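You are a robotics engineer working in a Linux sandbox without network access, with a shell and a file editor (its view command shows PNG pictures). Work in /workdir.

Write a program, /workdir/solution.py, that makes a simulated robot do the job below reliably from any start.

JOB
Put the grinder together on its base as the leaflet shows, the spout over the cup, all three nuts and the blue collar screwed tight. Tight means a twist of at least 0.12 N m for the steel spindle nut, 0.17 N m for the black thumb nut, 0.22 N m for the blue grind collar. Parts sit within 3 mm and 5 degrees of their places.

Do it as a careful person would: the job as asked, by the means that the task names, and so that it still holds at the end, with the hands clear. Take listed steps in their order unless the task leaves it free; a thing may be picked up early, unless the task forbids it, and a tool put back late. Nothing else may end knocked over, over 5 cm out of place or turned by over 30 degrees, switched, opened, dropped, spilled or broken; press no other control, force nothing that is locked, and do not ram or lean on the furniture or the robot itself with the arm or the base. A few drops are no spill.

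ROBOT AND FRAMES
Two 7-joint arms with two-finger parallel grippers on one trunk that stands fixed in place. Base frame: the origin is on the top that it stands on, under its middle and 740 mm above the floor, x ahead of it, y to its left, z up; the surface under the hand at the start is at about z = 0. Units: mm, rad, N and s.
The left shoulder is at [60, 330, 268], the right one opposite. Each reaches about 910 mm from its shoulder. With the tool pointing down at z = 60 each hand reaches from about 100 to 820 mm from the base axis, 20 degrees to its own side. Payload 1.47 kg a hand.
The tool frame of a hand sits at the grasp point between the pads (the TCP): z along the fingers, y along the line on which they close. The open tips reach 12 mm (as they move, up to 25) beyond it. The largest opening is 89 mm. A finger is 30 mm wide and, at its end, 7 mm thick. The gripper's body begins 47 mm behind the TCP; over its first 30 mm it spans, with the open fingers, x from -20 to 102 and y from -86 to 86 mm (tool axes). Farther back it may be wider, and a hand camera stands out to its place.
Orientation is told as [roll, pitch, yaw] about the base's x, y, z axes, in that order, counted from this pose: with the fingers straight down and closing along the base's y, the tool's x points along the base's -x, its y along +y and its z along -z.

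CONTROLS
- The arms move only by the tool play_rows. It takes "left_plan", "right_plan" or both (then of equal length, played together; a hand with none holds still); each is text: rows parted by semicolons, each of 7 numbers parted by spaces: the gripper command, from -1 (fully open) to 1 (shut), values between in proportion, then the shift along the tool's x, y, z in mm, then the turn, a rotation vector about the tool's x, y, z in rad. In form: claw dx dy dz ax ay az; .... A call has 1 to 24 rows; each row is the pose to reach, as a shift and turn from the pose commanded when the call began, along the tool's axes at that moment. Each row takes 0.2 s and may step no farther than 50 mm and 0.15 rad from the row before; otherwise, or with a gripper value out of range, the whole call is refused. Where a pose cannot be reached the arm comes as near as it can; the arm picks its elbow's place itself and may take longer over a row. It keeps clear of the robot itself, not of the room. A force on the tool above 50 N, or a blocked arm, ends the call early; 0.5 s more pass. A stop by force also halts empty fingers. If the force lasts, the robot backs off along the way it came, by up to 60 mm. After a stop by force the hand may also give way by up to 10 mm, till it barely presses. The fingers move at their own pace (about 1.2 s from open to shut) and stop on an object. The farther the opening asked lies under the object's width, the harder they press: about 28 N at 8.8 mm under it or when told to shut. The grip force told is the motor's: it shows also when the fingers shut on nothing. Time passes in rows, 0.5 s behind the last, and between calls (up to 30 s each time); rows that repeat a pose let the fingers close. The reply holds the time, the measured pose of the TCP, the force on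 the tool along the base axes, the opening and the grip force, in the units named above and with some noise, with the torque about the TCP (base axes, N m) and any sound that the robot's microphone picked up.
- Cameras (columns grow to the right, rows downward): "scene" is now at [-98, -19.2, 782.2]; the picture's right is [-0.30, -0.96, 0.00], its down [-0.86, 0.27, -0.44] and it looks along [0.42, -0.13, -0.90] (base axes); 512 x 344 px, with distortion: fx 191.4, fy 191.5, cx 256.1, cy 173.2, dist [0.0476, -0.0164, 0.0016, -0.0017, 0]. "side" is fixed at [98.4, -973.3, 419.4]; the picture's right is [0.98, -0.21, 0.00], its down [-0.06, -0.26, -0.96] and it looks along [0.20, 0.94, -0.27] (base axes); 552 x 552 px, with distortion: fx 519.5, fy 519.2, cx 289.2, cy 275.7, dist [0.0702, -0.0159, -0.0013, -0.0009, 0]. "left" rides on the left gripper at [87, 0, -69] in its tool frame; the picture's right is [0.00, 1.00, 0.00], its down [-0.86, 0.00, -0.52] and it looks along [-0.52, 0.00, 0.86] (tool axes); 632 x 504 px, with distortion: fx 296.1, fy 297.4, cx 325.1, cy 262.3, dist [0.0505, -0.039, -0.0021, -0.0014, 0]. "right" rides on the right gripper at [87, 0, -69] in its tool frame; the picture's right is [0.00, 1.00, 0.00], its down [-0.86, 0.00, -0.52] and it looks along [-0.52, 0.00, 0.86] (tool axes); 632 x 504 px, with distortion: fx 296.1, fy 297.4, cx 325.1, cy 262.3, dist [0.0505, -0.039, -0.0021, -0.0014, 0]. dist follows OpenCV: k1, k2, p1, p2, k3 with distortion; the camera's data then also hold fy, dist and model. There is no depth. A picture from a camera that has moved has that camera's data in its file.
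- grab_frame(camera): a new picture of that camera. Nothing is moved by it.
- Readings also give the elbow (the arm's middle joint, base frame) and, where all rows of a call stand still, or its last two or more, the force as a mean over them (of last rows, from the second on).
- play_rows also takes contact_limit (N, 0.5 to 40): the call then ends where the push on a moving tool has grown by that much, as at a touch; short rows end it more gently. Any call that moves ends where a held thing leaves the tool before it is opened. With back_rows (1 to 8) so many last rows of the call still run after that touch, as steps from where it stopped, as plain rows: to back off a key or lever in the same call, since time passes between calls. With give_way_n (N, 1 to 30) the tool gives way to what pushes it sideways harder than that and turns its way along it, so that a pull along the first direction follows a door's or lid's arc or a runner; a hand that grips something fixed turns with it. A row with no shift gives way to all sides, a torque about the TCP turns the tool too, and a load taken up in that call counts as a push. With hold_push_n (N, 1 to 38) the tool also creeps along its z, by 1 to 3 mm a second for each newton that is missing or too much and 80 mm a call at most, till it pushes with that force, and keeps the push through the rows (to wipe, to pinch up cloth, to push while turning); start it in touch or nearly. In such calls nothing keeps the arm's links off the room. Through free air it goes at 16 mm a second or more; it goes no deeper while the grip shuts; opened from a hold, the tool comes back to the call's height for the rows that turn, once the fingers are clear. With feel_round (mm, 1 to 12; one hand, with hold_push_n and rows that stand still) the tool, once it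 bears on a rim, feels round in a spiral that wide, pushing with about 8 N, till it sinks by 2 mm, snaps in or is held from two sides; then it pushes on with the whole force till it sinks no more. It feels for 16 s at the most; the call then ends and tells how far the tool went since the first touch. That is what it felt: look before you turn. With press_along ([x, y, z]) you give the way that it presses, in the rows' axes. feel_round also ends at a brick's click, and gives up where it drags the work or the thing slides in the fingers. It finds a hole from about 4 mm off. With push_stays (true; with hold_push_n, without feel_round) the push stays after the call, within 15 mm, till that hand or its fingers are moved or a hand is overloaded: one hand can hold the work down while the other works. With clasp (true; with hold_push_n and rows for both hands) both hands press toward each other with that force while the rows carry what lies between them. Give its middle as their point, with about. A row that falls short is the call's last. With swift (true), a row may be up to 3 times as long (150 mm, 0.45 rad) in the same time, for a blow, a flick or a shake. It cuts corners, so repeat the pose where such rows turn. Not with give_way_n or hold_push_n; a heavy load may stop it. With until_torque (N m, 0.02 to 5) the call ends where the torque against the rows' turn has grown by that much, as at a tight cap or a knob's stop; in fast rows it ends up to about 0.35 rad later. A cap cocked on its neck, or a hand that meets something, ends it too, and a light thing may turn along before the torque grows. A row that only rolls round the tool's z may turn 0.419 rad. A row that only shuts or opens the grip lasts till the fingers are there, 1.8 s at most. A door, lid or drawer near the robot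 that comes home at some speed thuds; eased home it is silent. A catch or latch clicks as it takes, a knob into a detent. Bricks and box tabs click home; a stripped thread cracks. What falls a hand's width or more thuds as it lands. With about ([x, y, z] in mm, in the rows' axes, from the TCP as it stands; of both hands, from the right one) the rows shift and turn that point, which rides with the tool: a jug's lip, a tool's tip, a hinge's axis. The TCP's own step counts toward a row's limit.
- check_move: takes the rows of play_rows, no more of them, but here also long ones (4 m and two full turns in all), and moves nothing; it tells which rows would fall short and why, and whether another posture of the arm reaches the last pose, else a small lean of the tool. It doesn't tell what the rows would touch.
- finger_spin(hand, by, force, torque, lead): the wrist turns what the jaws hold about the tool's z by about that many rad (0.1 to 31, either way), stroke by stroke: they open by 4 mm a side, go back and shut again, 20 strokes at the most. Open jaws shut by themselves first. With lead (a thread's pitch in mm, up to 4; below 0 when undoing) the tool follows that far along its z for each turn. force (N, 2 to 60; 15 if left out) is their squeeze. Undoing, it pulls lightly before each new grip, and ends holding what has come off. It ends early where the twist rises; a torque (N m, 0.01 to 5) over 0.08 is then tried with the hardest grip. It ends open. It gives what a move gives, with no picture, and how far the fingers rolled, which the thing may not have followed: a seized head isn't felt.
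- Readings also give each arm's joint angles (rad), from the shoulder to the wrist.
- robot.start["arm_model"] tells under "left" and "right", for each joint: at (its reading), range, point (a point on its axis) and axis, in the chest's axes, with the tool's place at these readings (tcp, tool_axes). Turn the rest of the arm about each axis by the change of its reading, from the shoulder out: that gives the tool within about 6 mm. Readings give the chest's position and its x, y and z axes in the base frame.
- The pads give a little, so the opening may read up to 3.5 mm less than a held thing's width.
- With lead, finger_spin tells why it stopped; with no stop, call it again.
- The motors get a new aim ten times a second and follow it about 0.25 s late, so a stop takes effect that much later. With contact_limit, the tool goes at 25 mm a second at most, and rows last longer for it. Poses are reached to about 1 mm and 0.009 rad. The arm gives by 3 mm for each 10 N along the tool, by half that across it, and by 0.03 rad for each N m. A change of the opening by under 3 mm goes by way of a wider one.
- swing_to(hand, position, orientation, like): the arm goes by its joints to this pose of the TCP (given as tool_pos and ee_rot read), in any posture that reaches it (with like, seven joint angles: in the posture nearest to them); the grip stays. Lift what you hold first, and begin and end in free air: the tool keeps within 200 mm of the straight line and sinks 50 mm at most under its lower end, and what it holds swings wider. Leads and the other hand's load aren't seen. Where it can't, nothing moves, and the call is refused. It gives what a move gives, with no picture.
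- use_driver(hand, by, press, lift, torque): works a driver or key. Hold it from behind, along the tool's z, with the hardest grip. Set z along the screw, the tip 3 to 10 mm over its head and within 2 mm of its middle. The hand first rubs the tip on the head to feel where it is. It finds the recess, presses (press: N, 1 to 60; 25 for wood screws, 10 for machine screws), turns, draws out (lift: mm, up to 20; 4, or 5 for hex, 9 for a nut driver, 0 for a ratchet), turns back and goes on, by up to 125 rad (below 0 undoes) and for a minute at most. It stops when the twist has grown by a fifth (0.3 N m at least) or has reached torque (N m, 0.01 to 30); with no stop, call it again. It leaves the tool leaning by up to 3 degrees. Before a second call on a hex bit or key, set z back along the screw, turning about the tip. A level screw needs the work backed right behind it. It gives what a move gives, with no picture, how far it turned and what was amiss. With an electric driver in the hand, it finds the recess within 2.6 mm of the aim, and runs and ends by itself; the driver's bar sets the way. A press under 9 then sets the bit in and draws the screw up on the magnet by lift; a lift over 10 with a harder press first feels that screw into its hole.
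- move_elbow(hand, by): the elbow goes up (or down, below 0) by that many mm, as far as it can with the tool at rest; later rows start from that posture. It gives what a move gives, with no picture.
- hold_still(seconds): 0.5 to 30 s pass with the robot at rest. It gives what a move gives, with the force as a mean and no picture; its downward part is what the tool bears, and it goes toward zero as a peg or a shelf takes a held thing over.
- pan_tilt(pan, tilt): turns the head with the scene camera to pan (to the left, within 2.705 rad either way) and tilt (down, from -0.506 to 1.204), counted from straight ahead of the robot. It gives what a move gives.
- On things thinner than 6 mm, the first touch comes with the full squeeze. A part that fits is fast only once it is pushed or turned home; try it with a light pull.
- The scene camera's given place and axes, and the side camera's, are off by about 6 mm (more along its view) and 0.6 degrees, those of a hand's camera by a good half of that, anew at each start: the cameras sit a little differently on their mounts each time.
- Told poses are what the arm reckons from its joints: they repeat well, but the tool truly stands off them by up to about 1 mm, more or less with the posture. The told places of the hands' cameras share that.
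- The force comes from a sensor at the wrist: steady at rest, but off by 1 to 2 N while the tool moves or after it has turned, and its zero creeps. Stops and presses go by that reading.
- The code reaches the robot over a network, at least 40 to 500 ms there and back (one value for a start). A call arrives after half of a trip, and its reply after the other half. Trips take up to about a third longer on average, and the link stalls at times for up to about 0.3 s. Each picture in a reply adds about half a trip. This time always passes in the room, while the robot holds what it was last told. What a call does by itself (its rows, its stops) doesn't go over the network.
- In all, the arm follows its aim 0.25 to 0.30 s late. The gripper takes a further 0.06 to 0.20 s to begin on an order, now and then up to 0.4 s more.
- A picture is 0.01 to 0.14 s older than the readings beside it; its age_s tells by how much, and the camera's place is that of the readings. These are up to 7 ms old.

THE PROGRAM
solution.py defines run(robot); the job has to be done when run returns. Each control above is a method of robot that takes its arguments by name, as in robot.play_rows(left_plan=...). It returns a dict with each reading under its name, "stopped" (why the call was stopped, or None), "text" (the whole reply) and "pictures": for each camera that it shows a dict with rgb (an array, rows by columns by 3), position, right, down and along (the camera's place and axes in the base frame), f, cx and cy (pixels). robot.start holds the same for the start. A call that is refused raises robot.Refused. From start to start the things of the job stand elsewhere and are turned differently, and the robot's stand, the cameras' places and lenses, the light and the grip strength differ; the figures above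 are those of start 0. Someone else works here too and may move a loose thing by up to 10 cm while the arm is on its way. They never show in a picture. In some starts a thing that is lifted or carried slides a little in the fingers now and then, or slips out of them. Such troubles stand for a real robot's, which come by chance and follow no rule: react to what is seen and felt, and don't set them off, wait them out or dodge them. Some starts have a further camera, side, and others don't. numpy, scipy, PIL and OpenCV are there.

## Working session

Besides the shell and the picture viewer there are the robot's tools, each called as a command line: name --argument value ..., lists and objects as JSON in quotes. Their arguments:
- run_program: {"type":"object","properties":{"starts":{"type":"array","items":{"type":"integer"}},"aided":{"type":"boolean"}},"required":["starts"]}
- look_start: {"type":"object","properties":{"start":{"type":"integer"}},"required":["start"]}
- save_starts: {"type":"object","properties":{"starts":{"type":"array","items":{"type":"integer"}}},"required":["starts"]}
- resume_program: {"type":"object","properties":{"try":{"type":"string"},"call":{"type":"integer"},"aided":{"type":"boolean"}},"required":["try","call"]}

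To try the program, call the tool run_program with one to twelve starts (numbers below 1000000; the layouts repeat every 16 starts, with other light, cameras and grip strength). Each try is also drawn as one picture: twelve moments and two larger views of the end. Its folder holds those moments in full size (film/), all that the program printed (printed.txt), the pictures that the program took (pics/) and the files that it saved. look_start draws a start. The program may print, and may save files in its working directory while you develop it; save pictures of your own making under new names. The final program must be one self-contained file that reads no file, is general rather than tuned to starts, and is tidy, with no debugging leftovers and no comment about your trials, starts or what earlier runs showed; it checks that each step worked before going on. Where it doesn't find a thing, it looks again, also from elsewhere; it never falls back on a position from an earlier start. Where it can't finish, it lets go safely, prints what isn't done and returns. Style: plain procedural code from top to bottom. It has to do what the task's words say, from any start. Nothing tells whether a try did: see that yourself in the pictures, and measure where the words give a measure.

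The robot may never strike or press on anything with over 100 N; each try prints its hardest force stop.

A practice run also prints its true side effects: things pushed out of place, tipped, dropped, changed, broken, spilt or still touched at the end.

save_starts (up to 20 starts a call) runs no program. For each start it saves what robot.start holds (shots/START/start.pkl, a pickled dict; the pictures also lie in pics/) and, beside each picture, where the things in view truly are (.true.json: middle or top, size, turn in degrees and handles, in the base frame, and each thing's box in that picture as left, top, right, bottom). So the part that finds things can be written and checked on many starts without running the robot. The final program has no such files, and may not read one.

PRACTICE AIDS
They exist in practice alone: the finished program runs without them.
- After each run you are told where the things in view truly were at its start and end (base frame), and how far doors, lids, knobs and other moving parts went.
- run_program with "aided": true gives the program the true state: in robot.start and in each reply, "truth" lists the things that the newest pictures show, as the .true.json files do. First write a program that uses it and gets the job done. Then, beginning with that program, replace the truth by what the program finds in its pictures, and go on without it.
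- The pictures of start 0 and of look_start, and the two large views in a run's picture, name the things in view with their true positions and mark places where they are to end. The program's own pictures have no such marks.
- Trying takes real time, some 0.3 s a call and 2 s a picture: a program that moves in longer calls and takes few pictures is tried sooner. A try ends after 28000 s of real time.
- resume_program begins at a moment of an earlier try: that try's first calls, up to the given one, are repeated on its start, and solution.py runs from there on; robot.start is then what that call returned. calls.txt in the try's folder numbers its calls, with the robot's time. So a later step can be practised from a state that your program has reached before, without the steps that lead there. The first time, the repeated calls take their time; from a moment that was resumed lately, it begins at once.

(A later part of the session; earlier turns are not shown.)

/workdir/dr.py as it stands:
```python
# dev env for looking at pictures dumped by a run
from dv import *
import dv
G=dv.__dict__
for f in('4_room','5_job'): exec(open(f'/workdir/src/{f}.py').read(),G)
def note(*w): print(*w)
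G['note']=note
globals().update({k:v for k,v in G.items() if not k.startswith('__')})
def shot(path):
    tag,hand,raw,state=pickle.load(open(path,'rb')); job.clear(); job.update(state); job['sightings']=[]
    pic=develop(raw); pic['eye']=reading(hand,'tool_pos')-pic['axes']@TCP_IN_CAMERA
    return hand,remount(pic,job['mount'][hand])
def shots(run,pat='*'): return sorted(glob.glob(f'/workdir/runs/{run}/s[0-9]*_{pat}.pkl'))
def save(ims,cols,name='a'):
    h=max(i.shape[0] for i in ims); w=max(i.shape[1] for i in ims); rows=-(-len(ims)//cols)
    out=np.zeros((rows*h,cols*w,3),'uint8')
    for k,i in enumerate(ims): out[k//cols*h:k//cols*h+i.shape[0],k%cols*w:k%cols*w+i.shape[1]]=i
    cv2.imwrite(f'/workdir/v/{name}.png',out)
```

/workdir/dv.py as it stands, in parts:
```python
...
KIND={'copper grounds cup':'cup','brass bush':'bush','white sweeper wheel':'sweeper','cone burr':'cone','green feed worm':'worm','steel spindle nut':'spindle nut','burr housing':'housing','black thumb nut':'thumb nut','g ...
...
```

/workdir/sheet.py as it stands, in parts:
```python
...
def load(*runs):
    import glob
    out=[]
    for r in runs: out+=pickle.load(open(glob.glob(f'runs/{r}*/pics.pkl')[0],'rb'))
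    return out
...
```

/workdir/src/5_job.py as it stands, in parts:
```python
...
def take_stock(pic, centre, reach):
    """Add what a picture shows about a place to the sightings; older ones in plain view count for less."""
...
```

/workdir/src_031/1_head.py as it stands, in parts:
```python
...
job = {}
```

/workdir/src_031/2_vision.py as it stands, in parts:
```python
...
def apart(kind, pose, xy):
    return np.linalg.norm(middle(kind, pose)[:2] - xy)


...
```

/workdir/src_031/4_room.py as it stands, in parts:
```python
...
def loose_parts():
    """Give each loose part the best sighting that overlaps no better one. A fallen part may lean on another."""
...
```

```bash
cd /workdir; cat > t_al.py <<'E'
from dr import *
import json,sys
from multiprocessing import Pool
def layout(s):
    T={}
    for f in glob.glob(f'shots/{s%16}/pics/*.true.json'):
        d=json.load(open(f)); d=d if isinstance(d,list) else d.get('things',d.get('truth'))
        for t in d: T[(t['name'],round(t['centre'][0]/20),round(t['centre'][1]/20))]=t
    return [(KIND[t['name']],np.array(t['centre'][:2])) for t in T.values() if t['name'] in KIND]
def one(run):
    S=[]
    for p in sorted(glob.glob(f'runs/{run}/s0[01]*_*.pkl')):
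        if 'close' in p: break
        if 'survey' not in p: continue
        hand,pic=shot(p); job['sightings']=S; job.setdefault('misses',[]); job['misses']=[]
        take_stock(pic, pic['eye'][:2] + 0.4 * pic['eye'][2] * pic['axes'][:2, 2], 440); S=job['sightings']
    return run,S,dict(job)
if __name__=='__main__':
    runs=[r[5:] for r in sorted(glob.glob('runs/025_*')+glob.glob('runs/031_*')+glob.glob('runs/022_*'))]
    with Pool(6) as P: R=P.map(one,runs)
    pickle.dump(R,open('allot.pkl','wb'))
E
nproc; time python3 t_al.py; cat > t_al2.py <<'E'
from t_al import *
R=pickle.load(open('allot.pkl','rb'))
for boost in ({},{'sweeper':1.25},{'sweeper':1.25,'cone':1.04},{'sweeper':1.35,'cone':1.07}):
    print(boost); margins=[]
    for run,S,state in R:
        job.clear(); job.update(state); job['sightings']=[(m*boost.get(k,1),k,p) for m,k,p in S]
        T=layout(int(run.split('start')[1])); L=loose_parts(); bad=[]
        for k,c in T:
            own=max([m for m,kk,p in job['sightings'] if kk==k and apart(kk,p,c)<15],default=0)
            riv=max([(m,kk) for m,kk,p in job['sightings'] if kk!=k and apart(kk,p,c)<20],default=(0,''))
            far=max([m for m,kk,p in job['sightings'] if kk==k and all(apart(kk,p,cc)>40 for _,cc in T)],default=0)
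            margins.append((round(own-riv[0],2),k,riv[1],run[-2:])); margins.append((round(own-far,2),k,'far',run[-2:]))
            if not any(kk==k and apart(kk,p,c)<15 for kk,p in L): bad.append((k,round(own,2),round(riv[0],2),riv[1],round(far,2)))
        if bad: print('  ',run,bad)
    print('  ',[tuple(map(str,m)) for m in sorted(margins)[:16]])
E
python3 t_al2.py
```

```text
2
{}
   022_start32 [('housing', 0, np.float64(0.45), 'lid', np.float64(0.26))]
   022_start33 [('housing', 0, np.float64(0.33), 'ring', np.float64(0.29))]
   022_start34 [('housing', 0, 0, '', np.float64(0.23)), ('guard', 0, 0, '', 0)]
   022_start36 [('housing', 0, np.float64(0.54), 'lid', np.float64(0.31))]
   022_start37 [('housing', 0, 0, '', np.float64(0.34))]
   022_start38 [('housing', 0, np.float64(0.35), 'hopper', np.float64(0.28))]
   022_start39 [('housing', 0, np.float64(0.44), 'thumb nut', np.float64(0.3))]
   022_start41 [('housing', 0, np.float64(0.35), 'spindle nut', np.float64(0.35))]
   022_start43 [('housing', 0, np.float64(0.43), 'hopper', np.float64(0.35))]
   022_start44 [('housing', 0, 0, '', np.float64(0.36))]
   022_start45 [('housing', 0, np.float64(0.25), 'thumb nut', np.float64(0.33))]
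   022_start62 [('bush', 0, 0, '', 0), ('housing', 0, 0, '', np.float64(0.32))]
   025_start48 [('housing', 0, np.float64(0.33), 'lid', np.float64(0.34))]
   025_start49 [('housing', 0, np.float64(0.31), 'cone', np.float64(0.23))]
   025_start50 [('housing', 0, 0, '', np.float64(0.28)), ('guard', 0, 0, '', 0)]
   025_start51 [('housing', 0, np.float64(0.33), 'thumb nut', np.float64(0.34))]
   025_start52 [('housing', 0, np.float64(0.63), 'lid', np.float64(0.38))]
   025_start53 [('housing', 0, np.float64(0.29), 'thumb nut', np.float64(0.35))]
   025_start55 [('sweeper', 0, np.float64(0.34), 'cone', np.float64(0.23)), ('housing', 0, np.float64(0.28), 'thumb nut', np.float64(0.3))]
   025_start57 [('housing', 0, np.float64(0.26), 'hopper', np.float64(0.37))]
   025_start59 [('cone', np.float64(0.69), np.float64(0.69), 'spindle nut', np.float64(0.45)), ('housing', 0, np.float64(0.43), 'lid', np.float64(0.3)), ('spindle nut', np.float64(0.68), np.float64(0.57), 'cone', np.float64(0.48))]
   025_start60 [('housing', 0, np.float64(0.37), 'hopper', np.float64(0.33))]
   025_start61 [('housing', 0, 0, '', np.float64(0.32))]
   025_start63 [('housing', 0, 0, '', np.float64(0.33))]
   031_start64 [('housing', 0, np.float64(0.43), 'lid', np.float64(0.38))]
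   031_start65 [('housing', 0, np.float64(0.27), 'lid', np.float64(0.28))]
   031_start66 [('housing', 0, np.float64(0.29), 'thumb nut', np.float64(0.27)), ('guard', 0, 0, '', 0)]
   031_start67 [('housing', 0, np.float64(0.29), 'spindle nut', np.float64(0.34))]
   031_start68 [('housing', 0, np.float64(0.47), 'lid', np.float64(0.35))]
   031_start69 [('sweeper', np.float64(0.53), np.float64(0.59), 'spindle nut', np.float64(0.25)), ('housing', 0, np.float64(0.26), 'thumb nut', np.float64(0.3)), ('spindle nut', np.float64(0.52), np.float64(0.46), 'cone', np.float64(0.46))]
   031_start70 [('housing', 0, np.float64(0.42), 'lid', np.float64(0.29))]
   031_start71 [('housing', 0, np.float64(0.35), 'thumb nut', np.float64(0.33))]
   031_start72 [('housing', 0, 0, '', np.float64(0.35))]
   031_start73 [('housing', 0, np.float64(0.32), 'hopper', np.float64(0.36))]
   031_start74 [('housing', 0, np.float64(0.36), 'thumb nut', np.float64(0.29))]
   031_start78 [('bush', 0, 0, '', 0), ('housing', 0, np.float64(0.37), 'thumb nut', np.float64(0.29))]
   [('-0.63', 'housing', 'lid', '52'), ('-0.54', 'housing', 'lid', '36'), ('-0.47', 'housing', 'lid', '68'), ('-0.45', 'housing', 'lid', '32'), ('-0.44', 'housing', 'thumb nut', '39'), ('-0.43', 'housing', 'hopper', '43'), ('-0.43', 'housing', 'lid', '59'), ('-0.43', 'housing', 'lid', '64'), ('-0.42', 'housing', 'lid', '70'), ('-0.38', 'housing', 'far', '52'), ('-0.38', 'housing', 'far', '64'), ('-0.37', 'housing', 'far', '57'), ('-0.37', 'housing', 'hopper', '60'), ('-0.37', 'housing', 'thumb nut', '78'), ('-0.36', 'housing', 'far', '44'), ('-0.36', 'housing', 'far', '73')]
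{'sweeper': 1.25}
   022_start32 [('housing', 0, np.float64(0.45), 'lid', np.float64(0.26))]
   022_start33 [('housing', 0, np.float64(0.33), 'ring', np.float64(0.29))]
   022_start34 [('housing', 0, 0, '', np.float64(0.23)), ('guard', 0, 0, '', 0)]
   022_start36 [('housing', 0, np.float64(0.54), 'lid', np.float64(0.31))]
   022_start37 [('housing', 0, 0, '', np.float64(0.34))]
   022_start38 [('housing', 0, np.float64(0.35), 'hopper', np.float64(0.28))]
   022_start39 [('housing', 0, np.float64(0.44), 'thumb nut', np.float64(0.3))]
   022_start41 [('housing', 0, np.float64(0.35), 'spindle nut', np.float64(0.35))]
   022_start43 [('housing', 0, np.float64(0.43), 'hopper', np.float64(0.35))]
   022_start44 [('housing', 0, 0, '', np.float64(0.36))]
   022_start45 [('housing', 0, np.float64(0.25), 'thumb nut', np.float64(0.33))]
   022_start62 [('bush', 0, 0, '', 0), ('housing', 0, 0, '', np.float64(0.32))]
   025_start48 [('housing', 0, np.float64(0.33), 'lid', np.float64(0.34))]
   025_start49 [('housing', 0, np.float64(0.31), 'cone', np.float64(0.23))]
   025_start50 [('housing', 0, 0, '', np.float64(0.28)), ('guard', 0, 0, '', 0)]
   025_start51 [('housing', 0, np.float64(0.33), 'thumb nut', np.float64(0.34))]
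   025_start52 [('housing', 0, np.float64(0.63), 'lid', np.float64(0.38))]
   025_start53 [('housing', 0, np.float64(0.29), 'thumb nut', np.float64(0.35))]
   025_start55 [('sweeper', 0, np.float64(0.34), 'cone', np.float64(0.29)), ('housing', 0, np.float64(0.28), 'thumb nut', np.float64(0.3))]
   025_start57 [('housing', 0, np.float64(0.26), 'hopper', np.float64(0.37))]
   025_start59 [('cone', np.float64(0.69), np.float64(0.69), 'spindle nut', np.float64(0.45)), ('housing', 0, np.float64(0.43), 'lid', np.float64(0.3)), ('spindle nut', np.float64(0.68), np.float64(0.57), 'cone', np.float64(0.48))]
   025_start60 [('housing', 0, np.float64(0.37), 'hopper', np.float64(0.33))]
   025_start61 [('housing', 0, 0, '', np.float64(0.32))]
   025_start63 [('housing', 0, 0, '', np.float64(0.33))]
   031_start64 [('housing', 0, np.float64(0.43), 'lid', np.float64(0.38))]
   031_start65 [('housing', 0, np.float64(0.27), 'lid', np.float64(0.28))]
   031_start66 [('housing', 0, np.float64(0.29), 'thumb nut', np.float64(0.27)), ('guard', 0, 0, '', 0)]
   031_start67 [('housing', 0, np.float64(0.29), 'spindle nut', np.float64(0.34))]
   031_start68 [('housing', 0, np.float64(0.47), 'lid', np.float64(0.35))]
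   031_start69 [('housing', 0, np.float64(0.26), 'thumb nut', np.float64(0.3))]
   031_start70 [('housing', 0, np.float64(0.42), 'lid', np.float64(0.29))]
   031_start71 [('housing', 0, np.float64(0.35), 'thumb nut', np.float64(0.33))]
   031_start72 [('housing', 0, 0, '', np.float64(0.35))]
   031_start73 [('housing', 0, np.float64(0.32), 'hopper', np.float64(0.36))]
   031_start74 [('housing', 0, np.float64(0.36), 'thumb nut', np.float64(0.29))]
   031_start78 [('bush', 0, 0, '', 0), ('housing', 0, np.float64(0.37), 'thumb nut', np.float64(0.29))]
   [('-0.63', 'housing', 'lid', '52'), ('-0.54', 'housing', 'lid', '36'), ('-0.47', 'housing', 'lid', '68'), ('-0.45', 'housing', 'lid', '32'), ('-0.44', 'housing', 'thumb nut', '39'), ('-0.43', 'housing', 'hopper', '43'), ('-0.43', 'housing', 'lid', '59'), ('-0.43', 'housing', 'lid', '64'), ('-0.42', 'housing', 'lid', '70'), ('-0.38', 'housing', 'far', '52'), ('-0.38', 'housing', 'far', '64'), ('-0.37', 'housing', 'far', '57'), ('-0.37', 'housing', 'hopper', '60'), ('-0.37', 'housing', 'thumb nut', '78'), ('-0.36', 'housing', 'far', '44'), ('-0.36', 'housing', 'far', '73')]
{'sweeper': 1.25, 'cone': 1.04}
   022_start32 [('housing', 0, np.float64(0.45), 'lid', np.float64(0.26))]
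   022_start33 [('housing', 0, np.float64(0.33), 'ring', np.float64(0.29))]
   022_start34 [('housing', 0, 0, '', np.float64(0.23)), ('guard', 0, 0, '', 0)]
   022_start36 [('housing', 0, np.float64(0.54), 'lid', np.float64(0.31))]
   022_start37 [('housing', 0, 0, '', np.float64(0.34))]
   022_start38 [('housing', 0, np.float64(0.35), 'hopper', np.float64(0.28))]
   022_start39 [('housing', 0, np.float64(0.44), 'thumb nut', np.float64(0.3))]
   022_start41 [('housing', 0, np.float64(0.35), 'spindle nut', np.float64(0.35))]
   022_start43 [('housing', 0, np.float64(0.43), 'hopper', np.float64(0.35))]
   022_start44 [('housing', 0, 0, '', np.float64(0.36))]
   022_start45 [('housing', 0, np.float64(0.25), 'thumb nut', np.float64(0.33))]
   022_start62 [('bush', 0, 0, '', 0), ('housing', 0, 0, '', np.float64(0.32))]
   025_start48 [('housing', 0, np.float64(0.33), 'lid', np.float64(0.34))]
   025_start49 [('housing', 0, np.float64(0.32), 'cone', np.float64(0.23))]
   025_start50 [('housing', 0, 0, '', np.float64(0.28)), ('guard', 0, 0, '', 0)]
   025_start51 [('housing', 0, np.float64(0.33), 'thumb nut', np.float64(0.34))]
   025_start52 [('housing', 0, np.float64(0.63), 'lid', np.float64(0.38))]
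   025_start53 [('housing', 0, np.float64(0.29), 'thumb nut', np.float64(0.35))]
   025_start55 [('sweeper', 0, np.float64(0.35), 'cone', np.float64(0.29)), ('housing', 0, np.float64(0.28), 'thumb nut', np.float64(0.3))]
   025_start57 [('housing', 0, np.float64(0.26), 'cone', np.float64(0.37))]
   025_start59 [('housing', 0, np.float64(0.43), 'lid', np.float64(0.3))]
   025_start60 [('housing', 0, np.float64(0.37), 'hopper', np.float64(0.33))]
   025_start61 [('housing', 0, 0, '', np.float64(0.32))]
   025_start63 [('housing', 0, 0, '', np.float64(0.33))]
   031_start64 [('housing', 0, np.float64(0.43), 'lid', np.float64(0.38))]
   031_start65 [('housing', 0, np.float64(0.27), 'lid', np.float64(0.28))]
   031_start66 [('housing', 0, np.float64(0.29), 'thumb nut', np.float64(0.27)), ('guard', 0, 0, '', 0)]
   031_start67 [('housing', 0, np.float64(0.29), 'spindle nut', np.float64(0.34))]
   031_start68 [('housing', 0, np.float64(0.47), 'lid', np.float64(0.35))]
   031_start69 [('housing', 0, np.float64(0.26), 'thumb nut', np.float64(0.3))]
   031_start70 [('housing', 0, np.float64(0.42), 'lid', np.float64(0.29))]
   031_start71 [('housing', 0, np.float64(0.35), 'thumb nut', np.float64(0.33))]
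   031_start72 [('housing', 0, 0, '', np.float64(0.35))]
   031_start73 [('housing', 0, np.float64(0.32), 'hopper', np.float64(0.36))]
   031_start74 [('housing', 0, np.float64(0.36), 'thumb nut', np.float64(0.29))]
   031_start78 [('bush', 0, 0, '', 0), ('housing', 0, np.float64(0.37), 'thumb nut', np.float64(0.29))]
   [('-0.63', 'housing', 'lid', '52'), ('-0.54', 'housing', 'lid', '36'), ('-0.47', 'housing', 'lid', '68'), ('-0.45', 'housing', 'lid', '32'), ('-0.44', 'housing', 'thumb nut', '39'), ('-0.43', 'housing', 'hopper', '43'), ('-0.43', 'housing', 'lid', '59'), ('-0.43', 'housing', 'lid', '64'), ('-0.42', 'housing', 'lid', '70'), ('-0.38', 'housing', 'far', '52'), ('-0.38', 'housing', 'far', '64'), ('-0.37', 'housing', 'far', '57'), ('-0.37', 'housing', 'hopper', '60'), ('-0.37', 'housing', 'thumb nut', '78'), ('-0.36', 'housing', 'far', '44'), ('-0.36', 'housing', 'far', '73')]
{'sweeper': 1.35, 'cone': 1.07}
   022_start32 [('housing', 0, np.float64(0.45), 'lid', np.float64(0.26))]
   022_start33 [('housing', 0, np.float64(0.33), 'ring', np.float64(0.29))]
   022_start34 [('housing', 0, 0, '', np.float64(0.23)), ('guard', 0, 0, '', 0)]
   022_start36 [('housing', 0, np.float64(0.54), 'lid', np.float64(0.31))]
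   022_start37 [('housing', 0, 0, '', np.float64(0.34))]
   022_start38 [('housing', 0, np.float64(0.35), 'hopper', np.float64(0.28))]
   022_start39 [('housing', 0, np.float64(0.44), 'thumb nut', np.float64(0.3))]
   022_start41 [('housing', 0, np.float64(0.35), 'spindle nut', np.float64(0.35))]
   022_start43 [('housing', 0, np.float64(0.43), 'hopper', np.float64(0.35))]
   022_start44 [('housing', 0, 0, '', np.float64(0.36))]
   022_start45 [('housing', 0, np.float64(0.25), 'thumb nut', np.float64(0.33))]
   022_start62 [('bush', 0, 0, '', 0), ('housing', 0, 0, '', np.float64(0.32))]
   025_start48 [('housing', 0, np.float64(0.33), 'lid', np.float64(0.34))]
   025_start49 [('housing', 0, np.float64(0.33), 'cone', np.float64(0.23))]
   025_start50 [('housing', 0, 0, '', np.float64(0.28)), ('guard', 0, 0, '', 0)]
   025_start51 [('housing', 0, np.float64(0.33), 'thumb nut', np.float64(0.34))]
   025_start52 [('housing', 0, np.float64(0.63), 'lid', np.float64(0.38))]
   025_start53 [('housing', 0, np.float64(0.29), 'thumb nut', np.float64(0.35))]
   025_start55 [('sweeper', 0, np.float64(0.36), 'cone', np.float64(0.31)), ('housing', 0, np.float64(0.28), 'thumb nut', np.float64(0.3))]
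   025_start57 [('housing', 0, np.float64(0.27), 'cone', np.float64(0.37))]
   025_start59 [('housing', 0, np.float64(0.43), 'lid', np.float64(0.3))]
   025_start60 [('housing', 0, np.float64(0.37), 'hopper', np.float64(0.33))]
   025_start61 [('housing', 0, 0, '', np.float64(0.32))]
   025_start63 [('housing', 0, 0, '', np.float64(0.33))]
   031_start64 [('housing', 0, np.float64(0.43), 'lid', np.float64(0.38))]
   031_start65 [('housing', 0, np.float64(0.27), 'lid', np.float64(0.28))]
   031_start66 [('housing', 0, np.float64(0.29), 'thumb nut', np.float64(0.27)), ('guard', 0, 0, '', 0)]
   031_start67 [('housing', 0, np.float64(0.29), 'spindle nut', np.float64(0.34))]
   031_start68 [('housing', 0, np.float64(0.47), 'lid', np.float64(0.35))]
   031_start69 [('housing', 0, np.float64(0.26), 'thumb nut', np.float64(0.3))]
   031_start70 [('housing', 0, np.float64(0.42), 'lid', np.float64(0.29))]
   031_start71 [('housing', 0, np.float64(0.35), 'thumb nut', np.float64(0.33))]
   031_start72 [('housing', 0, 0, '', np.float64(0.35))]
   031_start73 [('housing', 0, np.float64(0.32), 'hopper', np.float64(0.36))]
   031_start74 [('housing', 0, np.float64(0.36), 'thumb nut', np.float64(0.29))]
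   031_start78 [('bush', 0, 0, '', 0), ('cone', np.float64(0.53), np.float64(0.47), 'spindle nut', np.float64(0.51)), ('housing', 0, np.float64(0.37), 'thumb nut', np.float64(0.29)), ('spindle nut', np.float64(0.57), np.float64(0.57), 'cone', np.float64(0.49))]
   [('-0.63', 'housing', 'lid', '52'), ('-0.54', 'housing', 'lid', '36'), ('-0.47', 'housing', 'lid', '68'), ('-0.45', 'housing', 'lid', '32'), ('-0.44', 'housing', 'thumb nut', '39'), ('-0.43', 'housing', 'hopper', '43'), ('-0.43', 'housing', 'lid', '59'), ('-0.43', 'housing', 'lid', '64'), ('-0.42', 'housing', 'lid', '70'), ('-0.38', 'housing', 'far', '52'), ('-0.38', 'housing', 'far', '64'), ('-0.37', 'housing', 'far', '57'), ('-0.37', 'housing', 'hopper', '60'), ('-0.37', 'housing', 'thumb nut', '78'), ('-0.36', 'housing', 'far', '44'), ('-0.36', 'housing', 'far', '73')]
real	4m10.464s
user	8m8.930s
sys	0m4.896s
```

```bash
cd /workdir; cat src/2_vision.py
```

```text
# ---------------------------------------------------------------- geometry

def unit(angle):
    return np.stack([np.cos(angle), np.sin(angle)], -1)


def wrap(angle):
    return (angle + np.pi) % (2 * np.pi) - np.pi


def heading(vector):
    return np.arctan2(vector[1], vector[0])


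def turn(rotation_vector):
    return cv2.Rodrigues(np.array(rotation_vector, float))[0]


def with_z(xy, z):
    xy = np.asarray(xy, float)
    return np.concatenate([xy, np.broadcast_to(z, xy.shape[:-1])[..., None]], -1)


def upright(xy, z=0.0, yaw=0.0):
    """A pose is a thing's foot, its lean about x and about y, and then its yaw."""
    return np.array([xy[0], xy[1], z, 0, 0, yaw])


def axes_of(pose):
    return turn((0, 0, pose[5])) @ turn((pose[3], pose[4], 0))


def to_world(pose, points):
    return np.asarray(points) @ axes_of(pose).T + pose[:3]


def to_local(pose, points):
    return (np.asarray(points) - pose[:3]) @ axes_of(pose)


def grid(centre, reach, cell):
    steps = cell * np.arange(-int(reach / cell), int(reach / cell) + 1)
    return np.stack(np.meshgrid(centre[0] + steps, centre[1] + steps), -1)


def radius_of(kind):
    return max(OUTLINE[kind])[0]


def height_of(kind):
    return max(z for _, z in OUTLINE[kind])


def middle(kind, pose):
    return to_world(pose, (0, 0, height_of(kind) / 2))


def apart(kind, pose, xy):
    return np.linalg.norm(middle(kind, pose)[:2] - xy)


def hull(kind, pose):
    """Points round the rims of a part, and at the tips of the housing's wings and spout."""
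    points = [with_z(r * AROUND[::3], z) for r, z in OUTLINE[kind] if r > 6]
    if kind == 'housing':
        points += [[(x, side * y, 0) for side in (-1, 1)] for x, y in ((13, 79), (-13, 79), (-76, 11), (-52, 11))]
    return to_world(pose, np.concatenate(points))


def lowest(kind, pose):
    return hull(kind, pose)[:, 2].min()


def toppled(pose):
    return abs(pose[4]) > 0.1


def on_its_side(pose):
    return abs(np.sin(pose[4])) > 0.5


def resting(kind, place, lean, yaw):
    """The pose of a part that rests at this lean with its middle over the place."""
    pose = np.array([0, 0, 0, 0, lean, yaw], float)
    pose[:3] = place - with_z(middle(kind, pose)[:2], lowest(kind, pose))
    return pose


# ---------------------------------------------------------------- pictures

def develop(raw):
    """Undistort a picture and note its grain and its camera."""
    lens = np.array([[raw['f'], 0, raw['cx']], [0, raw['fy'], raw['cy']], [0, 0, 1]])
    maps = cv2.initUndistortRectifyMap(lens, np.array(raw['dist'], float), None, lens,
                                       raw['rgb'].shape[1::-1], cv2.CV_32FC1)
    image = cv2.remap(raw['rgb'], *maps, cv2.INTER_CUBIC, borderMode=cv2.BORDER_REPLICATE)
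    rows = image[::7].astype(np.float32)
    grain = np.median(np.linalg.norm(rows[:, 2:] - rows[:, :-2], axis=-1))
    axes = Rotation.from_matrix(np.c_[raw['right'], raw['down'], raw['along']]).as_matrix()
    return dict(image=image, grain=max(grain, 1.5), lens=lens, axes=axes, eye=np.array(raw['position'], float))


def remount(pic, mount):
    """The same picture with its camera shifted and turned along its own axes."""
    return dict(pic, eye=pic['eye'] + pic['axes'] @ mount[:3], axes=pic['axes'] @ turn(mount[3:]))


def project(pic, points):
    rays = (points - pic['eye']) @ pic['axes'] @ pic['lens'].T
    return rays[..., :2] / np.maximum(rays[..., 2:], 1e-3)


def in_frame(pic, pixels, above_fingers=False):
    rows, columns = pic['image'].shape[:2]
    if above_fingers:
        rows = pic['lens'][1, 2] + 0.15 * pic['lens'][1, 1]
    return (pixels > 5).all(-1) & (pixels[..., 0] < columns - 6) & (pixels[..., 1] < rows - 6)


def sample(pic, pixels):
    flat = pixels.reshape(len(pixels), -1, 2).astype(np.float32)
    colours = cv2.remap(pic['image'].astype(np.float32), flat, None, cv2.INTER_CUBIC,
                        borderMode=cv2.BORDER_REPLICATE)
    return colours.reshape(*pixels.shape[:-1], -1)


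def plan_view(pic, cells, z):
    """The picture laid on the level plane at height z, one pixel for each cell of a grid."""
    cell = cells[0, 1, 0] - cells[0, 0, 0]
    plane = np.c_[[cell, 0, 0], [0, cell, 0], with_z(cells[0, 0], z) - pic['eye']]
    view = cv2.warpPerspective(pic['image'], pic['lens'] @ pic['axes'].T @ plane, cells.shape[1::-1],
                               flags=cv2.INTER_CUBIC | cv2.WARP_INVERSE_MAP, borderMode=cv2.BORDER_REPLICATE)
    return view.astype(np.float32)


def edge_field(view, grain):
    """Which way the edges run at each pixel: the cosine and the sine of twice their normal's angle."""
    view = cv2.GaussianBlur(np.float32(view), (0, 0), 0.7)
    dx, dy = (cv2.Sobel(view, -1, *order, scale=1 / 8) for order in ((1, 0), (0, 1)))
    xx, yy, xy = (cv2.GaussianBlur((a * b).sum(-1), (0, 0), 0.6) for a, b in ((dx, dx), (dy, dy), (dx, dy)))
    return np.dstack([xx - yy, 2 * xy]) / np.float32(xx + yy + (0.25 * grain) ** 2)[..., None]


# ---------------------------------------------------------------- edge models
# An edge model takes the camera's place in the thing's own frame and gives
# curves of CURVE points each, and which of those points can be seen.

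CURVE = 48
AROUND = unit(np.linspace(0, 2 * np.pi, CURVE, endpoint=False))


def unhidden(kind, curves, eye):
    """Which points the round body of this kind does not hide from the eye."""
    if kind == 'hopper':
        return np.ones(curves.shape[:-1], bool)
    solid = np.zeros((640, 160), np.uint8)
    cv2.fillPoly(solid, [np.int32(np.round((np.array(OUTLINE[kind]) + (0, 2)) * 4))], 1)
    solid = cv2.erode(solid, np.ones((3, 3), np.uint8))
    rays = eye - curves
    rays /= np.linalg.norm(rays, axis=-1, keepdims=True)
    path = curves[..., None, :] + rays[..., None, :] * np.geomspace(0.8, 70, 32)[:, None]
    column = np.minimum(np.hypot(path[..., 0], path[..., 1]) * 4 + 0.5, 159).astype(int)
    row = np.clip((path[..., 2] + 2) * 4 + 0.5, 0, 639).astype(int)
    return ~solid[row, column].any(-1)


def skin(kind, eye):
    """Points along and beside those rims of a part that the eye sees."""
    corners = np.array(OUTLINE[kind], float)
    section = [corner + step * unit(heading(neighbour - corner)) for shift in (-1, 1) for step in (0.3, 1, 1.7)
               for corner, neighbour in zip(corners, np.roll(corners, shift, 0))]
    points = np.concatenate([with_z(r * unit(np.arange(0, 2 * np.pi, 1 / r)), z) for r, z in section if r > 2])
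    return points[unhidden(kind, points, eye)]


def round_edges(kind, eye):
    corners = OUTLINE[kind]
    curves = [with_z(r * AROUND, z) for r, z in dict.fromkeys(corners) if r > 0]
    distance = np.hypot(*eye[:2])
    for (r, low), (r_high, high) in zip(corners, corners[1:]):
        if high - low > 6 and r > 0:
            grazing = (r + (r_high - r) * (eye[2] - low) / (high - low)) / (distance + 1e-6)
            for side in (-1, 1) if abs(grazing) < 0.8 else ():
                way = unit(heading(eye) + side * np.arccos(grazing))
                curves.append(np.linspace(with_z(r * way, low + 1), with_z(r_high * way, high - 1), CURVE))
    curves = np.array(curves)
    return curves, unhidden(kind, curves, eye)


def part_edges(kind, eye):
    curves, seen = round_edges(kind, eye)
    if kind != 'housing':
        return curves, seen
    wings = []
    for side in (-1, 1):
        wings.append(with_z(3.5 * AROUND + (0, side * STUD_OFFSET), 6))
        wings.append(np.linspace((-11, side * 79, 6), (11, side * 79, 6), CURVE))
        wings += [np.linspace((x, side * 34, 6), (x, side * 77, 6), CURVE) for x in (-13, 13)]
    wings = np.array(wings)
    return np.concatenate([curves, wings]), np.concatenate([seen, unhidden(kind, wings, eye)])


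def box_edges(eye):
    """The outline of the base's rounded top, as seen from above it."""
    curves, seen = [], []
    for across in (0, 1):
        for side in (-1, 1):
            centre = np.array([BOX_HALF[across], BOX_TOP]) - BOX_ROUND
            sight = np.array([side * eye[across], eye[2]]) - centre
            out, z = centre + BOX_ROUND * unit(heading(sight) - np.pi / 2)
            line = np.zeros((CURVE, 3))
            line[:, across] = side * out
            line[:, 1 - across] = np.linspace(-1, 1, CURVE) * (BOX_HALF[1 - across] - 8)
            line[:, 2] = z
            curves.append(line)
            seen.append(np.full(CURVE, sight[0] < BOX_ROUND - 2))
    return np.array(curves), np.array(seen)


def joined(*pieces):
    return tuple(np.concatenate(piece) for piece in zip(*pieces))


def studded_box_edges(eye):
    pieces = [box_edges(eye)]
    for side in (-1, 1):
        place = np.array([0, side * STUD_OFFSET, 0])
        curves, seen = round_edges('stud', eye - place)
        pieces.append((curves + place, seen))
    return joined(*pieces)


def bare_base_edges(eye):
    return joined(studded_box_edges(eye), round_edges('spindle', eye))


# ---------------------------------------------------------------- fitting

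def nearest_edges(pic, pixels, span):
    """For each point of the curves: the normal, the offset to the edge along it, and the edge's clarity."""
    along = np.gradient(pixels, axis=1)
    spacing = np.linalg.norm(along, axis=-1) + 1e-9
    along /= spacing[..., None]
    normal = along[..., ::-1] * (1, -1)
    steps = np.arange(-span - 1.5, span + 1.6, 0.5)
    across = pixels[..., None, :] + steps[:, None] * normal[..., None, :]
    colours = sum(sample(pic, across + k * along[..., None, :]) for k in (-1.2, 0, 1.2)) / 3
    colours = uniform_filter1d(colours, 3, axis=1)
    slope = np.linalg.norm(colours[..., 3:, :] - colours[..., :-3, :], axis=-1)
    steps = steps[3:] - 0.75
    before, here, after = slope[..., :-2], slope[..., 1:-1], slope[..., 2:]
    offsets = steps[1:-1] + 0.25 * np.clip((after - before) / np.maximum(2 * here - before - after, 1e-6), -1, 1)
    merit = here * ((here >= before) & (here >= after)) * np.exp(-(offsets / span) ** 2)
    best = merit.argmax(-1)[..., None]
    strength = np.take_along_axis(here * (merit > 0), best, -1)[..., 0] / pic['grain']
    clarity = strength ** 2 / (strength ** 2 + 1.5 ** 2)
    return normal, np.take_along_axis(offsets, best, -1)[..., 0], clarity, np.minimum(spacing, 4) ** 0.5


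def fit(pics, model, start, slack, spans=(3, 2, 1.5, 1.5)):
    """Move an edge model onto the edges in the pictures.

    start is a pose, or a pose followed by a change of the camera's mount; slack
    is how far each of its numbers may be off. Returns the fitted numbers and
    the share of the model that lies on clear edges.
    """
    def pixels_at(pic, curves, numbers):
        return project(remount(pic, numbers[6:]) if len(numbers) > 6 else pic, to_world(numbers, curves))

    nudges = np.diag(slack)[np.flatnonzero(slack)].astype(float)
    change = np.zeros(len(nudges))
    for span in spans:
        numbers = start + change @ nudges
        rows = []
        for pic in pics:
            curves, seen = model(to_local(numbers, pic['eye']))
            pixels = pixels_at(pic, curves, numbers)
            seen = seen & in_frame(pic, pixels)
            normal, offset, clarity, length = nearest_edges(pic, pixels, span)
            slopes = [((pixels_at(pic, curves, numbers + 0.01 * nudge) - pixels) * normal).sum(-1) * 100
                      for nudge in nudges]
            rows.append(np.stack([offset, clarity, length, *slopes], -1)[seen])
        rows = np.concatenate(rows)
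        if len(rows) < 20:
            return start, 0.0
        offset, clarity, length, slopes = *rows[:, :3].T, rows[:, 3:]
        miss = offset
        for scale in span * np.array([1, 0.6, 0.4, 0.3, 0.3]):
            weighted = slopes.T * (clarity * length / (1 + (miss / scale) ** 2) ** 2)
            step = np.linalg.solve(weighted @ slopes + np.eye(len(change)), weighted @ offset - change)
            miss = offset - slopes @ step
        change += step
    return start + change @ nudges, np.average(clarity * np.exp(-(miss / 0.9) ** 2), weights=length)


def best(fits):
    return max(fits, key=lambda fitted: fitted[1])


def fit_part(pics, kind, start, slack, spans=(3, 2, 1.5, 1.5)):
    return fit(pics, lambda eye: part_edges(kind, eye), start, slack, spans)
```

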